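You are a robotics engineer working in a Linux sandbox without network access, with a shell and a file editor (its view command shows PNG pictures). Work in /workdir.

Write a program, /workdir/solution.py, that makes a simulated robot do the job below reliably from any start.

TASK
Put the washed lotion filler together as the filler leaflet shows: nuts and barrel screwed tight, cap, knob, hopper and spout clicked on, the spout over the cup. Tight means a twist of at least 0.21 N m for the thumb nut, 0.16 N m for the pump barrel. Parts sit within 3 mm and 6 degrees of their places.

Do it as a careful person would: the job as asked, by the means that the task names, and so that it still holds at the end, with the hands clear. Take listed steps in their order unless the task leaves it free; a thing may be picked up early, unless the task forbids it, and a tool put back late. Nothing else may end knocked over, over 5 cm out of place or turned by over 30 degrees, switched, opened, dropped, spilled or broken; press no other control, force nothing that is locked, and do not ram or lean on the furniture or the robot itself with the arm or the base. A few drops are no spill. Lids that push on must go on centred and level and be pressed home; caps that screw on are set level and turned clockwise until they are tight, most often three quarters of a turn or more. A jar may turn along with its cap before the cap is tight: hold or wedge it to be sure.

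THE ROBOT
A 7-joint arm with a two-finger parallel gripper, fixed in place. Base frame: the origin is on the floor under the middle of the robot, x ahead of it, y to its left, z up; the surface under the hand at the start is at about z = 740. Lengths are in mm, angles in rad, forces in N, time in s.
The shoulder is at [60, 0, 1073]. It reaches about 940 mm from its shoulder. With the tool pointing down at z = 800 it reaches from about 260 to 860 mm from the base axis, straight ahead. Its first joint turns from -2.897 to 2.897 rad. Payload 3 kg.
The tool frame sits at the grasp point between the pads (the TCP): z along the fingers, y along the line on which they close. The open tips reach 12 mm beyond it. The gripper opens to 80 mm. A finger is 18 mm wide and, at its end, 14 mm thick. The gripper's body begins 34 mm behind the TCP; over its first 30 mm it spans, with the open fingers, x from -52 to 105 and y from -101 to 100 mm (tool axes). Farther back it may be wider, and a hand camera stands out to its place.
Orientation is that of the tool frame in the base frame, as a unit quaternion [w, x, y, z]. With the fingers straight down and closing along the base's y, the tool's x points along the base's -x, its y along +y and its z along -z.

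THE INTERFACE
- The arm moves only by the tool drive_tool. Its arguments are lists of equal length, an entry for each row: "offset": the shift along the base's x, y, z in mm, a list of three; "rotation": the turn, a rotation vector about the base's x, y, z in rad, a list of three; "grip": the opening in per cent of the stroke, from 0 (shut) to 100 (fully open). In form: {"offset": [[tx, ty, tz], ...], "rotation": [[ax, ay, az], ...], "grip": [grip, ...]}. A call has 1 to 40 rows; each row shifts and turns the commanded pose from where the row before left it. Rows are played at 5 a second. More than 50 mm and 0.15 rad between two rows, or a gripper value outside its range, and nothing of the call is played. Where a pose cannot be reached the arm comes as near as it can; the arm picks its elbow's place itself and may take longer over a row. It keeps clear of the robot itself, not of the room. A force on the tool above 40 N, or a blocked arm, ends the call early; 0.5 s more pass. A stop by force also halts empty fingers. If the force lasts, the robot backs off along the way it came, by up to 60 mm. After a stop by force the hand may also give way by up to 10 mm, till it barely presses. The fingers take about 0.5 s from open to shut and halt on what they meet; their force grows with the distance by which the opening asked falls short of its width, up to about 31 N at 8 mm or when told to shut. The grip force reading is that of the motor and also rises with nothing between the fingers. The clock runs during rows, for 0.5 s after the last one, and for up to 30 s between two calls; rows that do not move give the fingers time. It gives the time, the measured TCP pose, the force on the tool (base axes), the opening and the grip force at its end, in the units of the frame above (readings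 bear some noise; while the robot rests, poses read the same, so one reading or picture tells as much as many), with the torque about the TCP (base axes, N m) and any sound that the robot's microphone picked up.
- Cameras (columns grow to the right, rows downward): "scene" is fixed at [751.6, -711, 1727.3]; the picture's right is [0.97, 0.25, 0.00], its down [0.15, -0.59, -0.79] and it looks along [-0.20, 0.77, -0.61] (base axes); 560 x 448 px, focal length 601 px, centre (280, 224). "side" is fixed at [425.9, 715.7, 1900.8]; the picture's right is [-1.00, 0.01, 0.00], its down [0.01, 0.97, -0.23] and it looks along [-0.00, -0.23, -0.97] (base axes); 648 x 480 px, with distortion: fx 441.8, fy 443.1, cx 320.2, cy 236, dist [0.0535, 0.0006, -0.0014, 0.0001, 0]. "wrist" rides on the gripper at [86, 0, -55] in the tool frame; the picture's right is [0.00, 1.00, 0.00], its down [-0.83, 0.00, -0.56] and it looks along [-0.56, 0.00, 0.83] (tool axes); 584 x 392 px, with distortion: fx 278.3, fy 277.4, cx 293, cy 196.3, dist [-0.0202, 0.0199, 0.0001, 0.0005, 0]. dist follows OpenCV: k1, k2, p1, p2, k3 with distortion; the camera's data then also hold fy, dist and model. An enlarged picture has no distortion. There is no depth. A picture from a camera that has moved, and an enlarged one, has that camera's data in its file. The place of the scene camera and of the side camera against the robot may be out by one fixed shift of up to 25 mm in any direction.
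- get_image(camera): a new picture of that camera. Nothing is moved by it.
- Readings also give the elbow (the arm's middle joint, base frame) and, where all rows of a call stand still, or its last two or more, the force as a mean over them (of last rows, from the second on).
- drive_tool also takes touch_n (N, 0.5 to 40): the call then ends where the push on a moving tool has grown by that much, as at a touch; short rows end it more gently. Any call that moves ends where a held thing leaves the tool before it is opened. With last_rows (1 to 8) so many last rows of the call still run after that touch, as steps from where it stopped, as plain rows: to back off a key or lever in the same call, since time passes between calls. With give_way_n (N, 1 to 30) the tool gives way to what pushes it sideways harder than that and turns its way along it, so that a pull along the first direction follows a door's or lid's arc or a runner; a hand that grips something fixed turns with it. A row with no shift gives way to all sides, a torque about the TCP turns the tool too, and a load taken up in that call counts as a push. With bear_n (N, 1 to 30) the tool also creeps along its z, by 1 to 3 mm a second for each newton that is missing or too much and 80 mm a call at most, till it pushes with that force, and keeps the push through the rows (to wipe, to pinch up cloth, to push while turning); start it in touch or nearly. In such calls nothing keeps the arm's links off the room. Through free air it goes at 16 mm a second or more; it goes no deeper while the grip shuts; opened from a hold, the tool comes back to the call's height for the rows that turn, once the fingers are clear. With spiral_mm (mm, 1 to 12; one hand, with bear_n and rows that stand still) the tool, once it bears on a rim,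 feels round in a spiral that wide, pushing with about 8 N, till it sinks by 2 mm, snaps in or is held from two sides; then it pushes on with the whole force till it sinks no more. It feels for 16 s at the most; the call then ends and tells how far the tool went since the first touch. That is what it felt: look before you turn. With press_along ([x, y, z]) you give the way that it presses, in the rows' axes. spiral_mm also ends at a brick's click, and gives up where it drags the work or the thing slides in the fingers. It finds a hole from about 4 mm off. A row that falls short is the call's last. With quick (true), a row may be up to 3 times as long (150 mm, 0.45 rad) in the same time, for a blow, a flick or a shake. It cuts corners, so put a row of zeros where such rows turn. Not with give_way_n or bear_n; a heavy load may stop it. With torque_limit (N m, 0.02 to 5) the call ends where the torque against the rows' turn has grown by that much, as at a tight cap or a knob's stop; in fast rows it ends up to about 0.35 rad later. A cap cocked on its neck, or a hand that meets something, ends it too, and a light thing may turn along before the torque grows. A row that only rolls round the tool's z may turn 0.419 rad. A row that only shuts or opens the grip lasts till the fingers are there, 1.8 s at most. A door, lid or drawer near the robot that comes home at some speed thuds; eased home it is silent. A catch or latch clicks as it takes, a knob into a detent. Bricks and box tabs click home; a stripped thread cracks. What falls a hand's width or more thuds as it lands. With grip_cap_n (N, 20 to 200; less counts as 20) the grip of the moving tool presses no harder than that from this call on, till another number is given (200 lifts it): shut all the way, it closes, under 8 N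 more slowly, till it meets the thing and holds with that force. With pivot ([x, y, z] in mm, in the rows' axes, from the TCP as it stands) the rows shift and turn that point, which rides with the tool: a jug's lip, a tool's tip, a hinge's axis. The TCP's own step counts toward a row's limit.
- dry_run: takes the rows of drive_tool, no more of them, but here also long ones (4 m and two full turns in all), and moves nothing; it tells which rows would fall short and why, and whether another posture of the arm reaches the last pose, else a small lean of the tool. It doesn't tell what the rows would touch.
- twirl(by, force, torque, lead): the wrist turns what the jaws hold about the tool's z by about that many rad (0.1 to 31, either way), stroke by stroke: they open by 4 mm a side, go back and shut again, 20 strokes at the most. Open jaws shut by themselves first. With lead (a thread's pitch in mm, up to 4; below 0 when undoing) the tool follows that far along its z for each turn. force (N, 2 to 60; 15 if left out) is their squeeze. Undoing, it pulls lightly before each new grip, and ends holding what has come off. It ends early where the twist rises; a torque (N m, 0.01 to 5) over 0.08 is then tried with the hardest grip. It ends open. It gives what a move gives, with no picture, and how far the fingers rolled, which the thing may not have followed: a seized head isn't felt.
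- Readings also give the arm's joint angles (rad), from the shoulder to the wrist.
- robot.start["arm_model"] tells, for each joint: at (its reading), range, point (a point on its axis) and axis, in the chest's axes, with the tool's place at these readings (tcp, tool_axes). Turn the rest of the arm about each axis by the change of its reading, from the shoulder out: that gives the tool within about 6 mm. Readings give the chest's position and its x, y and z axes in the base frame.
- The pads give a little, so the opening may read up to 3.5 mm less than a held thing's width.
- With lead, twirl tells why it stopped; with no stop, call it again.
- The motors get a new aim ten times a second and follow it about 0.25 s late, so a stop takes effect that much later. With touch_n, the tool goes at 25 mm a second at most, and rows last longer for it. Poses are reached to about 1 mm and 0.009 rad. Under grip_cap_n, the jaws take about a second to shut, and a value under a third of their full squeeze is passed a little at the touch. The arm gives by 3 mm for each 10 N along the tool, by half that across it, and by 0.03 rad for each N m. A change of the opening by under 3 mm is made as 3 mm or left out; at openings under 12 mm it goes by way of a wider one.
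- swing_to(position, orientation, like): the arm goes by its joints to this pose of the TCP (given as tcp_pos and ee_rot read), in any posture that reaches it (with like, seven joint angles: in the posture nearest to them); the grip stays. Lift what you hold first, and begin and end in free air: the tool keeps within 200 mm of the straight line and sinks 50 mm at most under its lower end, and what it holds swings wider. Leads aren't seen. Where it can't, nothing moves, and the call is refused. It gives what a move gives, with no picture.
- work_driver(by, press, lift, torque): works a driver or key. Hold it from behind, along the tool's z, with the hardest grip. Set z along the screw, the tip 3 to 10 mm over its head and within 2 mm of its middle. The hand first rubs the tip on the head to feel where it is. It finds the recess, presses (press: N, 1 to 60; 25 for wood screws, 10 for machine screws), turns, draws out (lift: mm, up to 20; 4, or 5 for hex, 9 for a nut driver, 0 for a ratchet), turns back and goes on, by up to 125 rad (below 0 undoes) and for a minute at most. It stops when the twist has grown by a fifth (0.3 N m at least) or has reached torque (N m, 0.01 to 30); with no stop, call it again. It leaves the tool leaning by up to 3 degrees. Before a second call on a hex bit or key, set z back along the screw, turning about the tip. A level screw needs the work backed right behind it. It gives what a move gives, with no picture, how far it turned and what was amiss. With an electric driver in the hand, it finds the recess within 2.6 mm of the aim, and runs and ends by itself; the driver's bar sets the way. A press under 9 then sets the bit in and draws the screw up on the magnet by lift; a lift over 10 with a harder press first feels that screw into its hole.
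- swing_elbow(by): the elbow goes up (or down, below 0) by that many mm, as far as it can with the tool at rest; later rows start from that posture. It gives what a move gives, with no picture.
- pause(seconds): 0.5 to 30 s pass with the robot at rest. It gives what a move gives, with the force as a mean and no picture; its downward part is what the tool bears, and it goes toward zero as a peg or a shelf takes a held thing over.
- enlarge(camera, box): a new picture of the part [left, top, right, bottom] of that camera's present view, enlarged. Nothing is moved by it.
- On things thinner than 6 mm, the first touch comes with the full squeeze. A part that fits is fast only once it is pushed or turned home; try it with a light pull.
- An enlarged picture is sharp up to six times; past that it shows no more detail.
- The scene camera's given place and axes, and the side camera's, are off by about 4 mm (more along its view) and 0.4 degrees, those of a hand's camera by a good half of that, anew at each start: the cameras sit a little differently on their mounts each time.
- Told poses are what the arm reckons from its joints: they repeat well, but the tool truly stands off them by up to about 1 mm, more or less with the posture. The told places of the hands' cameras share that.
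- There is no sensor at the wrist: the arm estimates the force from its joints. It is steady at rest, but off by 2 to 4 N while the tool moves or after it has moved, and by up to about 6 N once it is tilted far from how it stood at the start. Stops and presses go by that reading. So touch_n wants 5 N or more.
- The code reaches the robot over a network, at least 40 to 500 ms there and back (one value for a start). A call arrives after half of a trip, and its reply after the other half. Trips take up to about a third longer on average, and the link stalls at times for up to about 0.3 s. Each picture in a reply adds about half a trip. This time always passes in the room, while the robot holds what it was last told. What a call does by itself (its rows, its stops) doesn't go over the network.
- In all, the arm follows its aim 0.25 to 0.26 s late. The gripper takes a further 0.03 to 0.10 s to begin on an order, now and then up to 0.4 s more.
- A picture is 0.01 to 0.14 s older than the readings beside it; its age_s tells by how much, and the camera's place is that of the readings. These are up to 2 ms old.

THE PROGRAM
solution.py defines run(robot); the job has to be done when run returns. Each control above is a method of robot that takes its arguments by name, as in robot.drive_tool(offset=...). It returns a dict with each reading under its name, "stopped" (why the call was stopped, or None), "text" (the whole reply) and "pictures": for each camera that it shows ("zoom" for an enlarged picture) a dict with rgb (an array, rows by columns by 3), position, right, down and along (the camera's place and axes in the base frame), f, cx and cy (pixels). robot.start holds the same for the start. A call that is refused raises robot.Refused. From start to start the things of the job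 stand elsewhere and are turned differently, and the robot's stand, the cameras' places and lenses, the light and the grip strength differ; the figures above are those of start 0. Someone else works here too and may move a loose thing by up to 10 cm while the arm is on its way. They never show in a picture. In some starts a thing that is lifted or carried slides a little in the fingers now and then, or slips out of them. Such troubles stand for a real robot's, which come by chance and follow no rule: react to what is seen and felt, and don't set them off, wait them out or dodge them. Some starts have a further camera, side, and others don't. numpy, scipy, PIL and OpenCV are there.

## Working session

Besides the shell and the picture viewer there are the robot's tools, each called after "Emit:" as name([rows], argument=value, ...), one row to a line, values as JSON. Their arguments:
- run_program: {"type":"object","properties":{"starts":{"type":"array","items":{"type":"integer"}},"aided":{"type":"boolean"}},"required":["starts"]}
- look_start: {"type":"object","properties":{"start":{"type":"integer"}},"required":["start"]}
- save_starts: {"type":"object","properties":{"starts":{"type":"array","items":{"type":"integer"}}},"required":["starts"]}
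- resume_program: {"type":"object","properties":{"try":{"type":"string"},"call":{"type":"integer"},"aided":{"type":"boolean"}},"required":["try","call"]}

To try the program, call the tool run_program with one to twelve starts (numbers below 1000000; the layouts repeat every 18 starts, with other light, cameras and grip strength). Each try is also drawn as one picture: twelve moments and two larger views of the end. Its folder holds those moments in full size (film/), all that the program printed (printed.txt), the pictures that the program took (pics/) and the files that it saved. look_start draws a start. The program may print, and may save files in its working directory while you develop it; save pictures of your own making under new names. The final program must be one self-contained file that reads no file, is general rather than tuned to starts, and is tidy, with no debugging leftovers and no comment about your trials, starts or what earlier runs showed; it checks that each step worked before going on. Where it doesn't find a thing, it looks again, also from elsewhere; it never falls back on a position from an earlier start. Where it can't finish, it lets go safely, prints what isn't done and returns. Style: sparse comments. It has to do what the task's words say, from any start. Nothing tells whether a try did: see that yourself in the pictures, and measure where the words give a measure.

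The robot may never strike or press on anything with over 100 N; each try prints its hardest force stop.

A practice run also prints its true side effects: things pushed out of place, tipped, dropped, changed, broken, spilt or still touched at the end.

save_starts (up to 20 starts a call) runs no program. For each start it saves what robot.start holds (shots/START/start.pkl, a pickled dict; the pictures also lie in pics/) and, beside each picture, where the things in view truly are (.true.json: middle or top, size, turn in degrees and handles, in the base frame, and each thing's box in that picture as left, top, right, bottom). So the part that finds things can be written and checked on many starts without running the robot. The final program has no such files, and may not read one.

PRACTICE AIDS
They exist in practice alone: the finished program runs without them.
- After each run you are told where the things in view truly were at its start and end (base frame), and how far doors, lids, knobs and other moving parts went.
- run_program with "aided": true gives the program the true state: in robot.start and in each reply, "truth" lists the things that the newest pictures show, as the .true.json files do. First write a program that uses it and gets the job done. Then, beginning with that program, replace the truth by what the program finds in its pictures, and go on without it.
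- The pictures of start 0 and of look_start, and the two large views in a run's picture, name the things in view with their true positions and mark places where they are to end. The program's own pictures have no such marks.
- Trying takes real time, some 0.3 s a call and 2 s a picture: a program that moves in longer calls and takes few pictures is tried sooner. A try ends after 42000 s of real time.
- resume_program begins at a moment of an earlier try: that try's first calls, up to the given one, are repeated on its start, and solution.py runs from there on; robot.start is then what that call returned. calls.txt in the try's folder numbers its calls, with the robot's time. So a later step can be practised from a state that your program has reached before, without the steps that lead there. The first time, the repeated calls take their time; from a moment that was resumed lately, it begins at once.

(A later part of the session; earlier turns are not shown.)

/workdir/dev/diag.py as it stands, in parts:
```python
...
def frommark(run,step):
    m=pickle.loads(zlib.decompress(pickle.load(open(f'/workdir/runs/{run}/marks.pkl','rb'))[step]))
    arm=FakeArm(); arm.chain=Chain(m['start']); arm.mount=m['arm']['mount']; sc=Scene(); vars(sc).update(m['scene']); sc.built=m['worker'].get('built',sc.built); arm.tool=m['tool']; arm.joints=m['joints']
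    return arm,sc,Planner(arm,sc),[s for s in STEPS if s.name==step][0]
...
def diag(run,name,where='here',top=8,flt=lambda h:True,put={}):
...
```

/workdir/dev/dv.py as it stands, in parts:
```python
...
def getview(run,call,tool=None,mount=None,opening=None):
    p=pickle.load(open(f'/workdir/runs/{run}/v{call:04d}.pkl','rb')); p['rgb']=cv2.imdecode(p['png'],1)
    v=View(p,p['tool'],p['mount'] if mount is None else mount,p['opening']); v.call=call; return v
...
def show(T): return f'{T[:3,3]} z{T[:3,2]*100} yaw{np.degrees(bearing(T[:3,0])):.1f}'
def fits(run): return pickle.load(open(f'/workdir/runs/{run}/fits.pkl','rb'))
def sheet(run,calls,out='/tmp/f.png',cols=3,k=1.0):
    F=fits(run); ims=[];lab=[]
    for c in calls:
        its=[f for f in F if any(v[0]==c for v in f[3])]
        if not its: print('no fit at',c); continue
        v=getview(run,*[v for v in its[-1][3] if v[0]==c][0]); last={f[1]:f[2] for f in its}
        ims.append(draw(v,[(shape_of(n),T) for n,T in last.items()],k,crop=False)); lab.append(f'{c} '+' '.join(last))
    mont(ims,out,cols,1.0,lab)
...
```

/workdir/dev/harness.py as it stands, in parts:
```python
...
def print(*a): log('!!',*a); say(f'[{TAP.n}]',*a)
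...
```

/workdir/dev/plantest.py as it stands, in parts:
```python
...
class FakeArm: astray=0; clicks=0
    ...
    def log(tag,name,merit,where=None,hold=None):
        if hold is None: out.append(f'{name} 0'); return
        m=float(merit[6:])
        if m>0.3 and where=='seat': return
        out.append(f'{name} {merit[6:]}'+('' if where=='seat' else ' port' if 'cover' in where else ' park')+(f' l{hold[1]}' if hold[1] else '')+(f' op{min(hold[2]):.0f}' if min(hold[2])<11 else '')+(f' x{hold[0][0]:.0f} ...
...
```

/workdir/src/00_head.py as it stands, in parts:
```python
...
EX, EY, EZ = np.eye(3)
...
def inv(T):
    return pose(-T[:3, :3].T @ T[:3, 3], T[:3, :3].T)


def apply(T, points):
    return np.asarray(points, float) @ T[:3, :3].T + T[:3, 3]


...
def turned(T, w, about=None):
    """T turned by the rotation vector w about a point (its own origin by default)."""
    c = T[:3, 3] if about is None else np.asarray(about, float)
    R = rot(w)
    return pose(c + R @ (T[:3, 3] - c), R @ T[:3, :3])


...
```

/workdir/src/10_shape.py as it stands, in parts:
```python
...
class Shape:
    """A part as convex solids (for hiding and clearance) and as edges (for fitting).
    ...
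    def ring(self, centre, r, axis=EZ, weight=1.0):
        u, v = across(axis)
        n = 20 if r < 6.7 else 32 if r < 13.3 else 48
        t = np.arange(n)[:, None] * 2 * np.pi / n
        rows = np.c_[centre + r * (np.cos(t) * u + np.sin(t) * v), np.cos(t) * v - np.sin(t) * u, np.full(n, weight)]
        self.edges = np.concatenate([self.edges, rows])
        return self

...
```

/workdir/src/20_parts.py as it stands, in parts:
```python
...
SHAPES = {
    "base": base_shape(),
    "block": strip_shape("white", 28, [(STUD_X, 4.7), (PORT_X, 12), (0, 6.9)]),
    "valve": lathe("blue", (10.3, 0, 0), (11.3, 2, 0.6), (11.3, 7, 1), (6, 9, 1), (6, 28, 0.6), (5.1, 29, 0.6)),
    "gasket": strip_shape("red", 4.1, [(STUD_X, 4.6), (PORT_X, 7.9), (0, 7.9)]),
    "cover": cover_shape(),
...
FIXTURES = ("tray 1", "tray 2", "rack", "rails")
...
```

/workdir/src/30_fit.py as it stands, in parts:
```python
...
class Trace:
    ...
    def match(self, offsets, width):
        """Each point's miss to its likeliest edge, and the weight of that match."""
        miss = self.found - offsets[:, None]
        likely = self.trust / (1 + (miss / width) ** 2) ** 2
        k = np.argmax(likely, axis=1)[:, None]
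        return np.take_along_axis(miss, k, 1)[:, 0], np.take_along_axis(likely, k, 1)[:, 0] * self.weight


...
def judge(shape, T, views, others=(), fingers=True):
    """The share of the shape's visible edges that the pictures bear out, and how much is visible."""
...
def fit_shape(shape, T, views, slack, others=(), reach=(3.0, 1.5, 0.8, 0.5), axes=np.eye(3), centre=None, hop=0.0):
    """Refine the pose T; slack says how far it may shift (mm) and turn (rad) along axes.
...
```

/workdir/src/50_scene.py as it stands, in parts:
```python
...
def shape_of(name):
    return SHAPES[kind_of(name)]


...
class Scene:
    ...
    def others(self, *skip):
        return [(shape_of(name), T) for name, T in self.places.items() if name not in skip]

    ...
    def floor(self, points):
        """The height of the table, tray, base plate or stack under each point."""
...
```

```bash
cd /workdir; export OMP_NUM_THREADS=1; cat > /tmp/t.py <<'E'
exec(open('/workdir/dev/diag.py').read())
shape=SHAPES['spout']; print([(a.round(),b.round()) for a,b,*r in shape.limbs][:4])
tube=Shape().ring(np.array([0,-75,36.]),4.5); tube.limbs=[l for l in shape.limbs if l[0][1]<-5]
import re
out=[]
for d in sorted(glob.glob('/workdir/runs/0[45][79]_*')):
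    run=d.split('/')[-1]
    try: arm,sc,pl=frommark(run,'spout')[:3]
    except Exception: continue
    calls={int(re.match(r'\[(\d+)',l).group(1)) for l in open(d+'/log.txt') if 'confirm spout' in l}
    for c in sorted(calls):
        f=[f for f in fits(run) if f[1]=='spout' and f[3] and f[3][-1][0]==c][-1]; views=[getview(run,*v) for v in f[3]]; o=[(shape_of(n),sc.places[n]) for n in sc.built]
        j=[judge(tube,turned(f[2],EZ*a),views,o) for a in (0,.3,-.3,.8,-.8)]
        out.append(f'{run[-3:]}:{c} {j[0].score:.2f}/{j[0].seen:.1f} ({max(x.score for x in j[1:]):.2f})')
print('; '.join(out))
run='057_start148'; arm,sc,pl=frommark(run,'spout')[:3]; F=[f for f in fits(run) if f[1]=='spout']
for c,c0 in ((632,625),(644,642),(699,697)):
    T=[f for f in F if f[3][-1][0]==c0][-1][2]; f=[f for f in F if f[3][-1][0]==c][-1]; views=[getview(run,*v) for v in f[3]]
    free=fit_shape(shape,T,views,(5,5,3,.15,.15,.05),sc.others('spout','rails'),(5,3,1.5,.8,.5),hop=4.); skin=apply(free.T,shape.skin); d=sc.floor(skin)-skin[:,2]; k=d.argmax()
    print(c,show(free.T),round(free.score,2),d.max().round(1),(d>3.5).sum(),shape.skin[k].round(),[apply(inv(sc.places[t]),skin[k]).round(1) for t in FIXTURES[:2]])
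sheet(run,[625,632,644,699],cols=2)
E
python3 /tmp/t.py 2>&1 | cut -c1-1500
```

```text
[(array([0., 0., 0.]), array([ 0.,  0., 30.])), (array([ 0.,  0., 30.]), array([ 0.,  0., 35.])), (array([ 0.,  0., 35.]), array([ 0.,  0., 50.])), (array([ 0.,  0., 50.]), array([ 0., -2., 56.]))]
128:985 0.78/0.9 (0.38); 138:616 0.88/1.0 (0.22); 139:752 0.73/1.0 (0.17); 139:769 0.69/1.0 (0.18); 140:662 0.87/1.0 (0.22); 141:873 0.71/1.0 (0.22); 141:889 0.67/1.0 (0.19); 142:861 0.71/0.9 (0.29); 144:671 0.69/1.0 (0.16); 144:672 0.69/1.0 (0.17); 144:720 0.55/1.0 (0.23); 144:721 0.80/1.0 (0.21); 144:759 0.72/1.0 (0.24); 144:760 0.72/1.0 (0.20); 144:810 0.58/1.0 (0.22); 144:827 0.74/1.0 (0.29); 145:800 0.86/1.0 (0.23); 146:681 0.71/0.9 (0.32); 147:751 0.86/1.0 (0.23); 148:861 0.85/1.0 (0.22); 149:776 0.71/0.9 (0.34); 150:647 0.20/0.4 (0.18); 151:605 0.68/1.0 (0.25); 151:623 0.73/1.0 (0.21); 151:661 0.74/1.0 (0.22); 151:702 0.72/0.9 (0.34); 152:613 0.66/1.0 (0.18); 152:630 0.66/1.0 (0.15); 153:760 0.74/1.0 (0.20); 153:777 0.70/1.0 (0.16); 154:724 0.74/0.9 (0.36); 155:751 0.77/1.0 (0.25); 156:654 0.86/1.0 (0.25); 157:686 0.74/1.0 (0.33); 157:705 0.74/1.0 (0.24); 158:708 0.88/1.0 (0.20); 159:785 0.81/1.0 (0.21); 159:802 0.69/1.0 (0.17)
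632 [734.57 155.74 751.83] z[-73.74 -67.12   7.51] yaw-97.5 0.79 0.1 0 [12. -0.  0.] [array([770. ,  76.1,  -0.1]), array([159.9,  71.7,  -0.2])]
644 [734.8  155.74 751.71] z[-73.74 -67.15   7.32] yaw-93.5 0.75 0.3 0 [  4. -76.  36.] [array([691.8,  44.3,   4.7]), array([82.2, 38.9,  4.6])]
699 [735.99 154.72 751.87] z[-73.04 -67.94   6.98] yaw-91.0 0.72 0.4 0 [  4. -76.  36.] [array([693.8,  43.6,   4.6]), array([84.1, 38.2,  4.6])]
```

View /tmp/f.png

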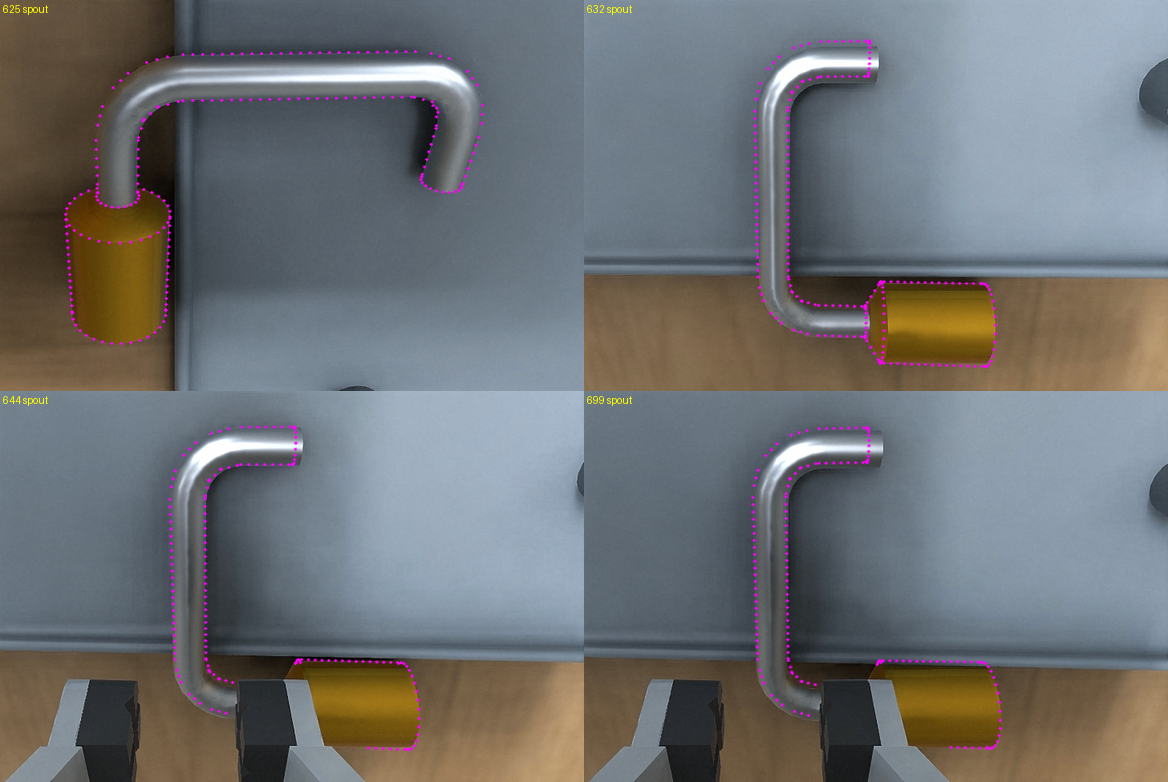

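```bash
cd /workdir; ls; wc -l src/*; cat src/80_job.py
```

```text
dev
mont.py
old
pics
runs
shots
solution.py
src
start0
tab.py
   106 src/00_head.py
   155 src/10_shape.py
   132 src/20_parts.py
   204 src/30_fit.py
   132 src/35_find.py
   233 src/40_arm.py
   222 src/50_scene.py
   372 src/60_plan.py
   451 src/70_work.py
   197 src/80_job.py
  2204 total
# ---------------------------------------------------------------- the job

class Step:
    """A step of the leaflet.

    A thread is its pitch, the twist to reach and, for a part that is only started, the number of turns.
    A push is the height and the opening to press at.
    """

    def __init__(self, name, target, offset, rise, rest=0.0, fall=False, thread=None, push=None, click=False):
        self.name, self.thread, self.push, self.click = name, thread, push, click
        self.seat = Site(pose(offset), target, rise, rest, fall, press=bool(push) and not fall)
        self.loose = rest if thread else 0.0


STEPS = [
    Step("block", "base", (0, ROW_Y, PLATE), 65),
    Step("valve 1", "block", (-PORT_X, 0, 12), 16),
    Step("valve 2", "block", (PORT_X, 0, 12), 16),
    Step("gasket", "base", (0, ROW_Y, 39), 37, 7, fall=True),
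    Step("cover", "base", (0, ROW_Y, 43.1), 33),
    # The first nut holds its end of the cover down while the second one is tightened.
    Step("nut 1", "base", (-STUD_X, ROW_Y, 53.4), 22, 7.2, thread=(1.25, 0.3, 2.5)),
    Step("nut 2", "base", (STUD_X, ROW_Y, 53.4), 22, 7.2, thread=(1.25, 0.3)),
    Step("nut 1", "base", (-STUD_X, ROW_Y, 53.4), 22, 7.2, thread=(1.25, 0.3)),
    Step("barrel", "cover", (0, 0, 10.4), 12.5, 6, thread=(3.0, 0.25)),
    Step("piston", "barrel", (0, 0, 11.6), 84),
    Step("cap", "piston", (0, 0, 71), 64, 16, fall=True, push=(18, 16), click=True),
    Step("collar", "piston", (0, 0, 89), 46),
    Step("knob", "piston", (0, 0, 120.8), 14.5, 1.2, push=(27, 0), click=True),
    Step("cup", "base", (*RING, PLATE), 6),
    Step("spout", "cover", (PORT_X, 0, 10.4), 16.5, 1.3, push=(33, 12), click=True),
    Step("hopper", "cover", (-PORT_X, 0, 10.4), 12.5, 1.3, push=(110, 44), click=True),
    Step("lid", "hopper", (0, 0, 103), 7.5, push=(30, 0)),
]
# Each new survey looks from places that are shifted by so many degrees.
SHIFTS = (0, 6, -6, 3, -3, 0, 5, -5, 2)


class Job(Worker):
    clicks_due = 0

    def get_ready(self):
        self.calibrate()
        for shift in SHIFTS[:3]:
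            self.survey(shift)
            missing = [name for name in PARTS if name not in self.scene.places]
            if not missing:
                return self.scene.furnish()
        raise Failed(f"not to be seen: {', '.join(missing)}")

    def carry(self, name, first, site, last):
        """Take a part to a site and leave it in the fingers there; tells False if it has to be planned anew."""
        if not self.take(name, first):
            return False
        self.move([shifted(self.arm.aim, EZ * 35)], 40.0)
        self.set_down(site, last)
        return True

    def make_room(self, name, sites):
        """Put aside one loose part that is in the hand's way at one of the sites; tells whether there was one."""
        movable = [step.name for step in STEPS if step.name in self.scene.places and step.name not in self.scene.built]
        for site in sites:
            for other in self.planner.obstacles(name, site, [part for part in movable if part not in STRIPS]):
                merit, move = self.planner.next_move(other, None)
                if merit > 0.02:
                    if self.carry(other, *move):
                        self.let_go()
                    return True
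        return False

    def bring(self, step):
        """Take the part to its seat, by way of other places where it needs a new hold."""
        name, arm = step.name, self.arm
        for _ in range(9):
            if name not in self.scene.places:
                raise Failed(f"the {name} is not to be seen")
            if arm.astray > 15:
                self.stand_clear()
            merit, move = self.planner.next_move(name, step.seat)
            if merit < 0.04 and self.make_room(name, [Site(self.scene.places[name]), step.seat]):
                continue
            far = np.linalg.norm(self.scene.places[name][:2, 3]) > 780
            if name in STRIPS and merit < (0.08 if far else 0.02) and (self.drag(name, far) or not move and self.slide(name)):
                continue
            if not move:
                raise Failed(f"there is no hold on the {name}")
            if self.carry(name, *move):
                _, site, grasp = move
                if site is not step.seat:
                    self.let_go()
                    if site.to_go < np.inf:
                        self.examine(name, [shape_of(name).rested(self.scene.places[name], TRAY)])
                    continue
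                if site.press and grasp.hold.can_press and (arm.clicks < self.clicks_due or not step.click):
                    self.press(27 if step.click else 12)
                return self.let_go()
        raise Failed(f"the {name} cannot be brought to its seat")

    def confirm(self, step, height, views=None):
        """Count the part as built in if it is seen to sit at that height over its seat; tells whether it is."""
        name, scene, shape = step.name, self.scene, shape_of(step.name)
        views = views or [self.picture(apply(step.seat.at(scene, height), shape.skin))]
        droop, most = (0.05, 0.12) if name == "spout" else (0.04, (0.05, 0.022)) if name in STRIPS else (0.01, 0.08)
        for doubtful in (False, True):
            if doubtful:
                scene.follow_base(views)
            seat = step.seat.at(scene, height)
            fit = fit_shape(shape, seat, views, (1, 1, 2, droop, droop, 0.03), scene.others(name, *FIXTURES),
                            centre=seat[:3, 3], hop=2.0 * doubtful)
            off = inv(seat) @ fit.T
            turn = rotvec(off[:3, :3])
            log('  confirm', name, off[:3, 3], np.degrees(turn), f'score {fit.score:.2f} seen {fit.seen:.2f}'); record('fit', name, fit.T, views); tell(kind_of(name))  #dev
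            miss = np.linalg.norm(off[:3, 3])
            if fit.score > 0.5 and miss < (3.5 if doubtful else 2.2) and np.linalg.norm(turn[:2] / most) < 1 and abs(turn[2]) < 0.065:
                scene.build_in(name, step.seat, height)
                scene.places[name][:2, 3] = fit.T[:2, 3]
                return True
        return False

    def click_home(self, step, pops):
        """Press the part until it clicks; after a pop, also the earlier ones that may have come loose."""
        for done in [step, step] + STEPS[:STEPS.index(step)][::-1]:
            if done.push and self.arm.clicks < self.clicks_due and (done is step or self.arm.pops > pops):
                self.push_home(done.name, done.seat, *done.push)

    def install(self, step):
        name, scene, pops, height = step.name, self.scene, self.arm.pops, 0.0
        if name not in scene.built:
            self.bring(step)
            if not self.confirm(step, step.loose):
                raise Failed(f"the {name} does not sit in its place")
        if step.thread:
            height = self.screw(name, step.seat, *step.thread)
            scene.build_in(name, step.seat, height)
        elif self.arm.clicks < self.clicks_due:
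            self.click_home(step, pops)
        else:
            return
        if not self.confirm(step, height) or (step.click and self.arm.clicks < self.clicks_due):
            if step.click:
                del scene.built[name]
            raise Failed(f"the {name} is not home")

    def recover(self, step, shift):
        """Put down what is in the fingers, look the table over again, and see how the parts in doubt lie."""
        name, scene = step.name, self.scene
        self.arm.unload()
        if self.holding():
            self.put_back()
        self.stand_clear()
        leads = self.survey(shift)
        own = leads.pop(name, [scene.places.get(name)])
        for other, poses in leads.items():
            if other not in ("base", *FIXTURES):
                self.examine(other, poses)
        if name not in scene.built:
            seat, last = step.seat.at(scene, step.loose), scene.last.get(name, *own[:1])
            seats = [seat] if np.linalg.norm((last - seat)[:2, 3]) < 100 else []
            views = self.examine(name, own[:1] + seats + own[1:3] + [shape_of(name).rested(last, scene.floor(last[:3, 3]))])
            if views and np.linalg.norm((scene.places[name] - seat)[:3, 3]) < 4:
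                self.confirm(step, step.loose, views)

    def carry_out(self, step):
        self.clicks_due = self.arm.clicks + step.click
        for shift in (None, *SHIFTS):
            try:
                if shift is not None:
                    self.recover(step, shift)
                return self.install(step)
            except TROUBLES as why:
                print(f"{step.name}: {why}")
                if not isinstance(why, Failed): log('!! ERROR', traceback.format_exc())  #dev
                if ONCE: raise  #dev
        raise Failed(f"gave up on the {step.name}")

    def withdraw(self):
        """End with the fingers empty and clear of everything."""
        self.arm.unload()
        for action in (self.put_back, self.put_down_here):
            with contextlib.suppress(*TROUBLES):
                if self.holding():
                    action()
        with contextlib.suppress(*TROUBLES):
            self.stand_clear()


def run(robot):
    job, left = Job(robot), list(STEPS)
    try:
        job.get_ready()
        while left:
            job.carry_out(left[0])
            left.pop(0)
    except TROUBLES as why:
        print(f"Stopped: {why}. Not done: {', '.join(dict.fromkeys(step.name for step in left))}.")
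    job.withdraw()
```

```bash
cd /workdir; cat src/70_work.py
```

```text
# ---------------------------------------------------------------- handling

PARTS = ("base", "tray 1", "tray 2", "cover", "gasket", "block", "lid", "knob", "hopper", "barrel", "piston", "cap",
         "valve 1", "valve 2", "nut 1", "nut 2", "spout", "collar", "cup")
AROUND = np.vstack([np.eye(3), -np.eye(3)])


class Worker:
    def __init__(self, robot):
        self.arm, self.scene = Arm(robot), Scene()
        self.planner = Planner(self.arm, self.scene)
        self.held = self.grasp = self.grip = self.origin = None

    @property
    def load(self):
        return (shape_of(self.held), self.grip) if self.held else None

    # ------------------------------------------------------------ moving

    def holding(self):
        if self.held and self.arm.opening < self.grasp.hold.width - 5:
            self.scene.last[self.held], self.held = self.arm.tool @ self.grip, None
        return bool(self.held)

    def check_grip(self):
        name = self.held
        if name and not self.holding():
            raise Failed(f"the {name} slipped out of the fingers")

    def move(self, path, speed=160.0, **options):
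        stopped = len(path) and self.arm.follow(path, speed, **options)
        self.check_grip()
        if stopped:
            raise Failed(f"the arm stopped on its way: {stopped}")

    def travel(self, goal, opening=None):
        """Up, across and gently down. The fingers open or shut only on the way across."""
        arm = self.arm
        opening = arm.asked if opening is None else opening
        self.planner.shunned.append(goal)
        up, over, down = self.planner.route(goal, max(opening, arm.opening), self.load)
        self.move(up, rest=0)
        arm.asked = opening
        self.move(over)
        self.move(down, 25.0, touch_n=15)
        if 3 < np.linalg.norm(arm.miss(goal)[0]) < 10:
            arm.aim = pose(arm.tool[:3, 3], arm.aim[:3, :3])
            self.move([goal], 25.0, touch_n=15)
        shift, turn = arm.miss(goal)
        log('travel', goal[:3, 3], 'tops', over[[0, -1], 2, 3].round(), 'miss', np.linalg.norm([shift, turn], axis=1) * [1, 100], 'astray', round(arm.astray))  #dev
        if np.linalg.norm(shift) > 6 or np.linalg.norm(turn) > 0.05:
            raise Failed("the arm did not get where it was to go")
        self.planner.shunned.pop()

    def stand_clear(self):
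        """Raise the empty hand well above the parts, and bring the elbow back up."""
        arm = self.arm
        azimuth = bearing(arm.tool[:3, 3])
        self.travel(pose(heading(azimuth) * 560 + EZ * (TABLE + 340), fingers_down(azimuth)))
        posture = arm.chain.solve(arm.tool[None])[0][0]
        if np.abs(posture - arm.joints).max() > 0.15:
            arm.call("swing_to", position=arm.reading["tcp_pos"], orientation=arm.reading["ee_rot"], like=posture.tolist())

    # ------------------------------------------------------------ looking

    def picture(self, points, margin=8.0):
        view = self.arm.picture((points[:, None] + margin * AROUND).reshape(-1, 3))
        view.loads = [self.load] if self.held else []
        return view

    def station(self, azimuth):
        self.travel(pose(heading(azimuth) * 660 + EZ * (TABLE + 360), fingers_down(azimuth + np.pi / 2, -0.6)), 80)

    def calibrate(self):
        arm = self.arm
        for azimuth in (0.4, 0.0, 0.8):
            self.station(azimuth)
            views = []
            for opening in (80, 55, 30):
                arm.grip(opening)
                views.append(arm.picture(apply(arm.tool, pad_shape(opening + 16).edges[:, None, :3] + 8 * AROUND).reshape(-1, 3)))
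            score = calibrate(arm.mount, views)
            log('calibrated', (inv(arm.told) @ arm.mount)[:3, 3], f'{score:.2f}')  #dev
            if score > 0.5:
                return
            arm.mount[:] = arm.told
        raise Failed("the camera does not see the finger pads")

    def survey(self, shift=0.0):
        """Look over the whole table from above; tells where each loose part may be that is not where it was."""
        scene, views = self.scene, []
        azimuths = np.radians(np.linspace(-45, 100, 12) + shift)
        for azimuth in azimuths[::1 if bearing(self.arm.tool[:3, 3]) < azimuths.mean() else -1]:
            self.station(azimuth)
            views.append(self.arm.picture(box=np.tile(self.arm.lens.size, 2) * [0.175, 0.175, 0.825, 0.825]))
        if scene.built and scene.follow_base(views) < 0.5:
            apart = Scene()
            apart.find(["base"], views)
            scene.move_base(apart.places.get("base", scene.places["base"]))
        stray = []
        for name in PARTS:
            if name not in scene.places:
                stray.append(name)
            elif name not in scene.built and not (name == "base" and scene.built):
                fit = scene.locate(name, scene.places[name], views)
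                scene.places[name] = fit.T
                stray += [name] * int(fit.score < 0.65)
                log('  tray', show(fit.T), f'{fit.score:.2f}') if 'tray' in name else 0  #dev
        leads = scene.find(stray, views)
        if "rack" in scene.places:
            scene.follow_trays()
        log('survey: stray', stray if len(stray) < 9 else len(stray), 'missing', [n for n in stray if n not in scene.places], *[f'{n} {show(scene.places[n])}' for n in stray if n in scene.places and len(stray) < 9])  #dev
        return leads

    def look_round(self, name):
        """Views of a part from up to three sides, with the fingers higher than it could stand."""
        points, views = self.scene.cloud([name]), []
        foot = np.r_[points[:, :2].mean(axis=0), points[:, 2].min()]
        tall = min(np.ptp(shape_of(name).skin, axis=0).max(), 135)
        for yaws in np.split(bearing(foot) - self.arm.chain.range[6].mean() + np.linspace(-2.3, 2.3, 12), 3):
            tools = [backed(pose(foot, fingers_down(yaw, lean)), tall + back)
                     for back in (45, 100, 160) for lean in (0, 0.3, -0.3) for yaw in yaws]
            merit = self.planner.merits(tools, 80, [name], watch=points[::7], need=12) * np.repeat([1, 0.7, 0.5], 12)
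            if merit.any():
                self.travel(tools[int(np.argmax(merit))], 80)
                views.append(self.picture(points, 60 if name in STRIPS else 25))
        return views

    def examine(self, name, leads):
        """Find out from close by at which of the leads a part is and how it lies; gives the views that show it."""
        scene, best, shown, tried = self.scene, Fit(None, 0.58, 0.0), [], [np.zeros(3)]
        for T in leads:
            middle = apply(T, shape_of(name).middle)
            if best.score < 0.72 and len(tried) < 6 and np.linalg.norm(np.array(tried) - middle, axis=1).min() > 10:
                tried.append(middle)
                scene.places[name] = T
                scene.last.setdefault(name, T)
                views = self.look_round(name)
                fit = scene.identify(name, T, views)
                log('  examine', name, T[:3, 3], len(views), 'views:', show(fit.T), f'score {fit.score:.2f} seen {fit.seen:.2f}'); record('fit', name, fit.T, views); tell(kind_of(name))  #dev
                if fit.score > best.score:
                    best, shown = fit, views
        scene.places.pop(name, None)
        if shown:
            scene.places[name] = best.T
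        return shown

    def sight(self, name, views):
        """Fit a loose part again from close by."""
        old = self.scene.places[name]
        fit = self.scene.locate(name, old, views, sag=1.5)
        T = fit.T
        if SYMMETRY[kind_of(name)] > 2 and T[:3, 2] @ old[:3, 2] > 0:
            T = pose(T[:3, 3], rot(swing(old[:3, 2], T[:3, 2])) @ old[:3, :3])
        log('  sight', name, show(T), 'moved', T[:3, 3] - old[:3, 3], f'score {fit.score:.2f} seen {fit.seen:.2f}'); record('fit', name, T, views)  #dev
        if judge(shape_of(name), T, views[-1:], self.scene.others(name, "rails")).score < 0.55:
            raise Failed(f"the {name} is not where it was")
        self.scene.places[name] = T
        change = inv(old) @ T
        return np.linalg.norm(change[:3, 3]) < 8 and np.linalg.norm(rotvec(change[:3, :3])) < 0.2

    def weigh_up(self):
        """Measure how the held part sits in the fingers, where it may have slid."""
        shape = shape_of(self.held)
        view = self.picture(apply(self.arm.tool @ self.grip, shape.skin), 12)
        view.loads, tool = [], view.tool

        def fit_from(slide, tip, slack):
            T = shifted(turned(tool @ self.grip, tool[:3, 1] * tip, tool[:3, 3]), -EZ * slide)
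            return fit_shape(shape, T, [view], slack, reach=(5, 3, 1.5, 0.8, 0.5), axes=tool[:3, :3], centre=tool[:3, 3])

        roll = 0.05 if self.held in ("spout", "cover") else 0.01
        fit = fit_from(0, 0, (2, 1, 1, roll, 0.04, roll))
        starts = itertools.product((0, 3, 6, 10, 15), (0, -0.12, 0.12, -0.3, 0.3) if fit.score < 0.8 else (0,))
        others = [fit_from(slide, tip, (3, 1, 3, 2 * roll, 0.1, 2 * roll)) for slide, tip in starts]
        fit = max([fit] + [other for other in others if other.score > fit.score + 0.035], key=lambda fit: fit.score)
        change = inv(tool) @ fit.T @ inv(self.grip)
        log('  in hand', self.held, change[:3, 3], rotvec(change[:3, :3]) * 100, f'score {fit.score:.2f} seen {fit.seen:.2f}'); record('hand', self.held, fit.T, [view])  #dev
        if fit.score < 0.45:
            raise Failed(f"the {self.held} does not sit in the fingers as it should")
        self.grip = inv(tool) @ fit.T

    def aim_at(self, site, spin):
        """Hold the part beside its seat so that the camera sees where it enters, and measure the target there."""
        arm, scene, target = self.arm, self.scene, site.target
        shape, T, wide = shape_of(target), scene.places[target], self.held in STRIPS
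        entries = apply(site.at(scene, site.rise), [(x, 0, 0) for x in ((-STUD_X, STUD_X) if wide else (0,))])
        radius = 14 if wide else min(shape_of(self.held).skin[:, 0].max(), 27) + 6
        tool = site.at(scene, site.rise) @ spin @ inv(self.grip)
        ways = [heading(bearing(tool[:3, 1]) + k * np.pi / 4) for k in range(8)]
        asides = [0 * EX] + [r * way for r in (38, 72, 110) + (150, 190) * wide for way in ways]
        offsets = np.array([d + z * EZ for d in asides for z in (20, 50)])
        merit = self.planner.merits([shifted(tool, d) for d in offsets], arm.opening, rises=(30, 60, 90, 120), load=self.load, need=8)
        for k in np.flatnonzero(merit):
            view = arm.preview(shifted(tool, offsets[k]))
            view.loads = [self.load]
            trace = Trace(view, shape, T, scene.others(target, *FIXTURES))
            near = np.linalg.norm(apply(T, trace.points)[:, None] - entries, axis=2) < radius + 6
            merit[k] = merit[k] ** 0.3 * (np.sqrt(trace.weight @ near).sum() + 0.01) / (1 + np.linalg.norm(offsets[k]) / 300)
            merit[k] *= min(0.1 + 3 * trace.weight.sum() / trace.total, 1) ** wide
        if not merit.any():
            raise Failed(f"there is no room to look at the {target}")
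        first = offsets[np.argmax(merit)]
        second = offsets[np.argmax(merit * np.minimum(np.linalg.norm(offsets - first, axis=1), 90))]
        views = []
        for offset in (first, second):
            self.travel(shifted(tool, offset))
            views.append(self.picture(entries, radius + 12))

        def measure():
            slack, others = (2, 2, 1, 0, 0, 0.01 * wide), scene.others(target, *FIXTURES)
            return fit_shape(shape, scene.places[target], views, slack, others, hop=2.5)

        fit = measure()
        if fit.score < 0.75:
            scene.follow_base(views)
            fit = measure()
        log('  target', target, first.round(), second.round(), 'moved', fit.T[:3, 3] - T[:3, 3], f'yaw {np.degrees(bearing(fit.T[:3, 0])):.2f} score {fit.score:.2f} seen {fit.seen:.2f}'); record('fit', target, fit.T, views)  #dev
        if fit.score < 0.58:
            raise Failed(f"the {target} is not where it was")
        scene.places[target] = fit.T

    # ------------------------------------------------------------ taking and leaving

    def take(self, name, grasp):
        """Grip a loose part; tells False if it lies so differently that the hold has to be chosen anew."""
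        arm, scene, hold = self.arm, self.scene, grasp.hold
        views, merit = [], self.planner.regrade(name, grasp)
        for back in (75, 34):
            near = backed(scene.places[name] @ grasp.spin @ hold.T, back)
            self.move([near], 25.0, touch_n=12) if views else self.travel(near, grasp.opening)
            views.append(self.picture(scene.cloud([name])))
            if not self.sight(name, views) or self.planner.regrade(name, grasp) < 0.35 * merit:
                log('!! replan', name, f'{merit:.2f} -> {self.planner.regrade(name, grasp):.2f}')  #dev
                self.move([backed(arm.aim, 75 - back)])
                return False
        T = scene.places[name] @ grasp.spin
        tool = T @ hold.T
        way = tool[:3, 2]
        arm.trim(backed(tool, 28), way, tool[:3, 1] if name in STRIPS else way)
        left = np.clip(arm.miss(tool)[0] @ way, 24, 32)
        touched = arm.lower(np.clip(28, left - 1, left + 0.5), 10, way)
        if np.linalg.norm(arm.miss(tool)[0]) > (3 if touched else 4.5):
            trouble = f"the fingers met something beside the {name}"
            arm.unload()
        else:
            arm.grip(0)
            off = apply(inv(arm.tool), tool[:3, 3])
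            log('  gripped', name, arm.opening, arm.reading['grasp_force'], 'off', off, arm.force)  #dev
            if -4.5 < arm.opening - hold.width < 2:
                self.held, self.grasp, self.grip = name, grasp, shifted(inv(hold.T), off * [1, 0, 1])
                self.origin = scene.places.pop(name) @ grasp.spin, grasp
                return True
            trouble = f"the fingers shut to {arm.opening:.0f} mm on the {name}"
            arm.grip(grasp.opening)
        self.planner.shunned += [tool, turned(tool, way * np.pi)]
        self.move([backed(tool, 75)], 60.0)
        raise Failed(trouble)

    def let_go(self):
        arm = self.arm
        arm.unload()
        self.scene.places[self.held] = arm.tool @ self.grip
        self.held = None
        arm.grip(self.grasp.opening)
        self.move([backed(arm.aim, 75)], 60.0)

    def put_back(self):
        """Put the held part down by feel, the same side up as it was taken: at a free spot, or else where it was."""
        with contextlib.suppress(Failed):
            self.weigh_up()
        place, self.grasp = self.origin
        tool, skin = place @ inv(self.grip), apply(place, shape_of(self.held).skin)
        foot = np.r_[skin[:, :2].mean(axis=0), skin[:, 2].min()]
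        spots = self.scene.free_spots(self.held, np.linalg.norm((skin - foot)[:, :2], axis=1).max() + 8)
        tools = [shifted(turned(tool, EZ * k * np.pi / 6, foot), spot - foot + EZ * 10) for spot in spots for k in range(12)]
        merit = self.planner.merits(tools, self.grasp.opening, rises=(40,), backs=(35, 75), load=self.load, need=6)
        tool = tools[int(np.argmax(merit))] if merit.any() else tool
        self.travel(shifted(tool, EZ * 35))
        self.arm.trim(shifted(tool, EZ * 25))
        self.put_down_here()

    def put_down_here(self):
        self.arm.lower(apply(self.arm.tool @ self.grip, shape_of(self.held).skin)[:, 2].min() - TABLE + 3, 7, step=2.5)
        self.let_go()

    def sink(self, site, spin, allowed):
        """Lower the held part into a site by feel; tells whether it got there, but for the gap allowed."""
        arm = self.arm

        def gap():
            self.check_grip()
            return (arm.tool @ self.grip)[2, 3] - site.at(self.scene, site.rest)[2, 3]

        tool = site.at(self.scene, site.rise + 4) @ spin @ inv(self.grip)
        arm.trim(tool, idle=unit(tool[:3, 1] * [1, 1, 0]) if self.held in STRIPS else EZ)
        for attempt, touch in enumerate((7, 12, 12, 12, 12)):
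            before = gap()
            if attempt > 1 and site.target:
                arm.rows([], rest=3, bear_n=9, spiral_mm=3)
                arm.aim = arm.tool
            if not arm.lower(gap() - 4 * (not site.fall), touch, step=2.5 if self.held == "cover" else 5) and not site.fall:
                arm.lower(gap() + 3, touch, step=1.5)
            log(f'  sink gap {gap():.2f}', 'off', (arm.tool @ self.grip)[:2, 3] - site.at(self.scene)[:2, 3], arm.force)  #dev
            if gap() < (allowed if attempt else 1.6):
                return True
            if attempt > 1 and gap() > before - 3:
                break
        arm.unload()
        self.move([shifted(arm.aim, EZ * (site.rise - site.rest - gap() + 15))], 40.0)
        return False

    def set_down(self, site, grasp):
        """Bring the held part to rest in a site, still in the fingers."""
        for allowed in (1.6, 1.6, np.clip(site.rise - site.rest - 4, 1.6, 6)):
            self.weigh_up()
            if site.target:
                self.aim_at(site, grasp.spin)
            self.travel(site.at(self.scene, site.rise + 20) @ grasp.spin @ inv(self.grip))
            self.weigh_up()
            if self.sink(site, grasp.spin, allowed):
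                self.grasp = grasp
                return
        raise Failed(f"the {self.held} does not go in")

    def drag(self, name, closer):
        """Pull a strip by one end, either closer or into the open; tells whether that could be tried."""
        arm, T = self.arm, self.scene.places[name]
        end = -np.sign(T[:3, 0] @ T[:3, 3])
        shift = unit(T[:3, 0] * [1, 1, 0]) * end * 70 if closer else self.scene.way_out(name) * 35
        options = [(hold, spin) for along in (60, -60, 85, -85, 100, -100) for hold in top_holds(name, along)
                   for spin in spins_of(name, T) if (spin @ hold.T)[0, 3] * end > 0 or not closer]
        merit, opened = self.planner.rate([T @ spin @ hold.T for hold, spin in options], [hold.openings for hold, _ in options],
                                          [name], backs=(35, 75))
        best = np.argmax(merit * [hold.merit for hold, _ in options])
        if merit[best] and self.take(name, Grasp(*options[best], opened[best])):
            self.move([shifted(arm.aim, EZ * 14)], 20.0)
            self.move([shifted(arm.aim, shift)], 25.0, touch_n=14)
            arm.lower(17, 7, step=1.5)
            self.let_go()
        return bool(merit[best])

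    def slide(self, name):
        """Draw a strip into the open with the shut fingertips on its back; tells whether that could be tried."""
        arm, T, skin = self.arm, self.scene.places[name], self.scene.cloud([name])
        shift, tools = self.scene.way_out(name) * 30, []
        for along in (0, 30, -30, 60, -60):
            spot = (skin.mean(axis=0) + along * T[:3, 0])[:2]
            top = skin[np.linalg.norm(skin[:, :2] - spot, axis=1) < 18, 2].max()
            tools += [pose([*spot, top + 12], fingers_down(bearing(T[:3, 0]) + k * np.pi / 4)) for k in range(8)]
        merit = np.repeat([1, 0.7, 0.7, 0.4, 0.4], 8)
        for share in (0, 1):
            merit *= self.planner.merits([shifted(tool, shift * share) for tool in tools], 0, [name], backs=(25, 50))
        if merit.any():
            self.travel(backed(tools[int(np.argmax(merit))], 40), 0)
            arm.lower(55, 6, step=2.0)
            arm.rows([shift / 40] * 40, bear_n=7)
            arm.aim = arm.tool
            self.move([backed(arm.tool, 50)], 60.0)
            self.examine(name, [shifted(T, shift)])
        return merit.any()

    # ------------------------------------------------------------ fastening

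    def press(self, most):
        """Push down bit by bit until a snap is heard or that force is reached."""
        arm = self.arm
        clicks = arm.clicks
        arm.rows([], rest=3)
        start, top, force = arm.force, arm.tool[2, 3], np.zeros(3)
        inward = -unit(arm.tool[:3, 3] * [1, 1, 0])
        for _ in range(24):
            if arm.clicks > clicks or force[2] > most or top - arm.tool[2, 3] > 4:
                break
            stopped = arm.rows([-1.2 * EZ + 0.28 * force * [1, 1, 0] + 0.36 * inward * (force[2] > 1.5)], rest=2)
            force = arm.force - start
            if stopped:
                break
        log(f'  pressed {top - arm.tool[2, 3]:.1f}', force, 'snap' * (arm.clicks > clicks))  #dev
        arm.unload()

    def push_home(self, name, seat, height, opening):
        """Press a part down with the fingertips, if there is room for that."""
        arm, place = self.arm, seat.at(self.scene)
        point, yaws = apply(place, EZ * height), bearing(place[:3, 0]) + np.arange(48) * np.pi / 24
        tools = [pose(point - R @ [9 * np.sign(lean), 0, 12], R) for lean in (0, -0.7, 0.7, -0.85, 0.85, -1, 1)
                 for R in (fingers_down(yaw, lean) for yaw in yaws)]
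        own = apply(place, shape_of(name).skin)
        own = own[own[:, 2] > point[2] + 8]
        tools = [shifted(tool, EZ * 4) for tool in tools if HAND_BOXES.distance(apply(inv(tool), own)) > 4
                 and finger_boxes(opening).distance(apply(inv(tool), own)) > 0.7]
        merit = self.planner.merits(tools, opening, [name], seat.target, rises=(8,), backs=(30, 60))
        if not merit.any():
            return
        if name == "spout":
            # Fingers that stand askew to the tube swivel it.
            merit *= 1e-4 + (np.array(tools)[:, :3, 1] @ place[:3, 0]) ** 26
        tool = tools[int(np.argmax(merit))]
        self.travel(backed(tool, 60), opening)
        self.move([shifted(tool, EZ * 6)], 25.0, touch_n=12)
        arm.trim(shifted(tool, EZ * 2))
        clicks = arm.clicks
        arm.lower(10, 6, step=1.5)
        log(f'  tips touch {arm.tool[2, 3] - tool[2, 3] + 4:.1f}', tool[:3, 2])  #dev
        if arm.clicks == clicks:
            self.press(32)
        arm.unload()
        self.move([shifted(arm.aim, EZ * 5), backed(shifted(arm.aim, EZ * 5), 60)], 60.0)
        if arm.clicks == clicks:
            self.planner.shunned.append(tool)

    def screw(self, name, seat, pitch, torque, turns=None):
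        """Turn a part in strokes, within the widest sector that has room, until it is tight or by so many turns.

        Tells how high it should then stand over its seat.
        """
        arm, hold = self.arm, holds(kind_of(name))[0]
        opening, bottom = hold.width + 16, seat.at(self.scene)[:3, 3]
        height = self.scene.places[name][2, 3] - bottom[2]
        centre = bottom + EZ * (height + hold.T[2, 3])
        yaws = bearing(bottom) - arm.chain.range[6].mean() - np.arange(-2.4, 2.41, 0.1)
        tools = [pose(centre, fingers_down(yaw)) for yaw in yaws]
        free = self.planner.merits(tools, opening + 4, [name], seat.target, rises=(-height,), backs=(40,)) > 0.25
        runs = [list(run) for good, run in itertools.groupby(range(len(yaws)), free.__getitem__) if good]
        sector = max(runs, key=len, default=[])
        if len(sector) < 7:
            raise Failed(f"there is no room to turn the {name}")
        spare = max(len(sector) - 19, 2) // 2
        first, stroke = tools[sector[spare]], yaws[sector[spare]] - yaws[sector[-1 - spare]]
        log('  sector', len(sector), 'stroke', round(stroke, 2))  #dev
        self.travel(backed(first, 45), opening)
        arm.trim(backed(first, 28))
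        if arm.lower(28, 10):
            raise Failed(f"the fingers met something beside the {name}")
        done = 0.0
        while done < (turns or seat.rest / pitch + 2.5):
            q0 = arm.joints[6]  #dev
            stopped = arm.call("twirl", by=stroke, force=15, torque=torque, lead=pitch)
            done += float(arm.reading.get("fingers rolled", 0.0)) / (2 * np.pi)
            log(f'  twirl rolled {done * 2 * np.pi:.1f} dq7 {arm.joints[6] - q0:.2f}', arm.tool[:3, 3] - centre, arm.reading.get('strokes'))  #dev
            if stopped:
                break
            arm.asked = opening
            self.move([shifted(first, -EZ * min(done * pitch, height + 0.5))])
        arm.asked = opening
        self.move([backed(arm.tool, 75)], 60.0)
        if stopped and "twist" in stopped:
            return 0.0
        if stopped or not turns:
            raise Failed(f"the {name} did not come tight: {stopped}")
        return max(height - (done - 0.8) * pitch, 0.0)
```

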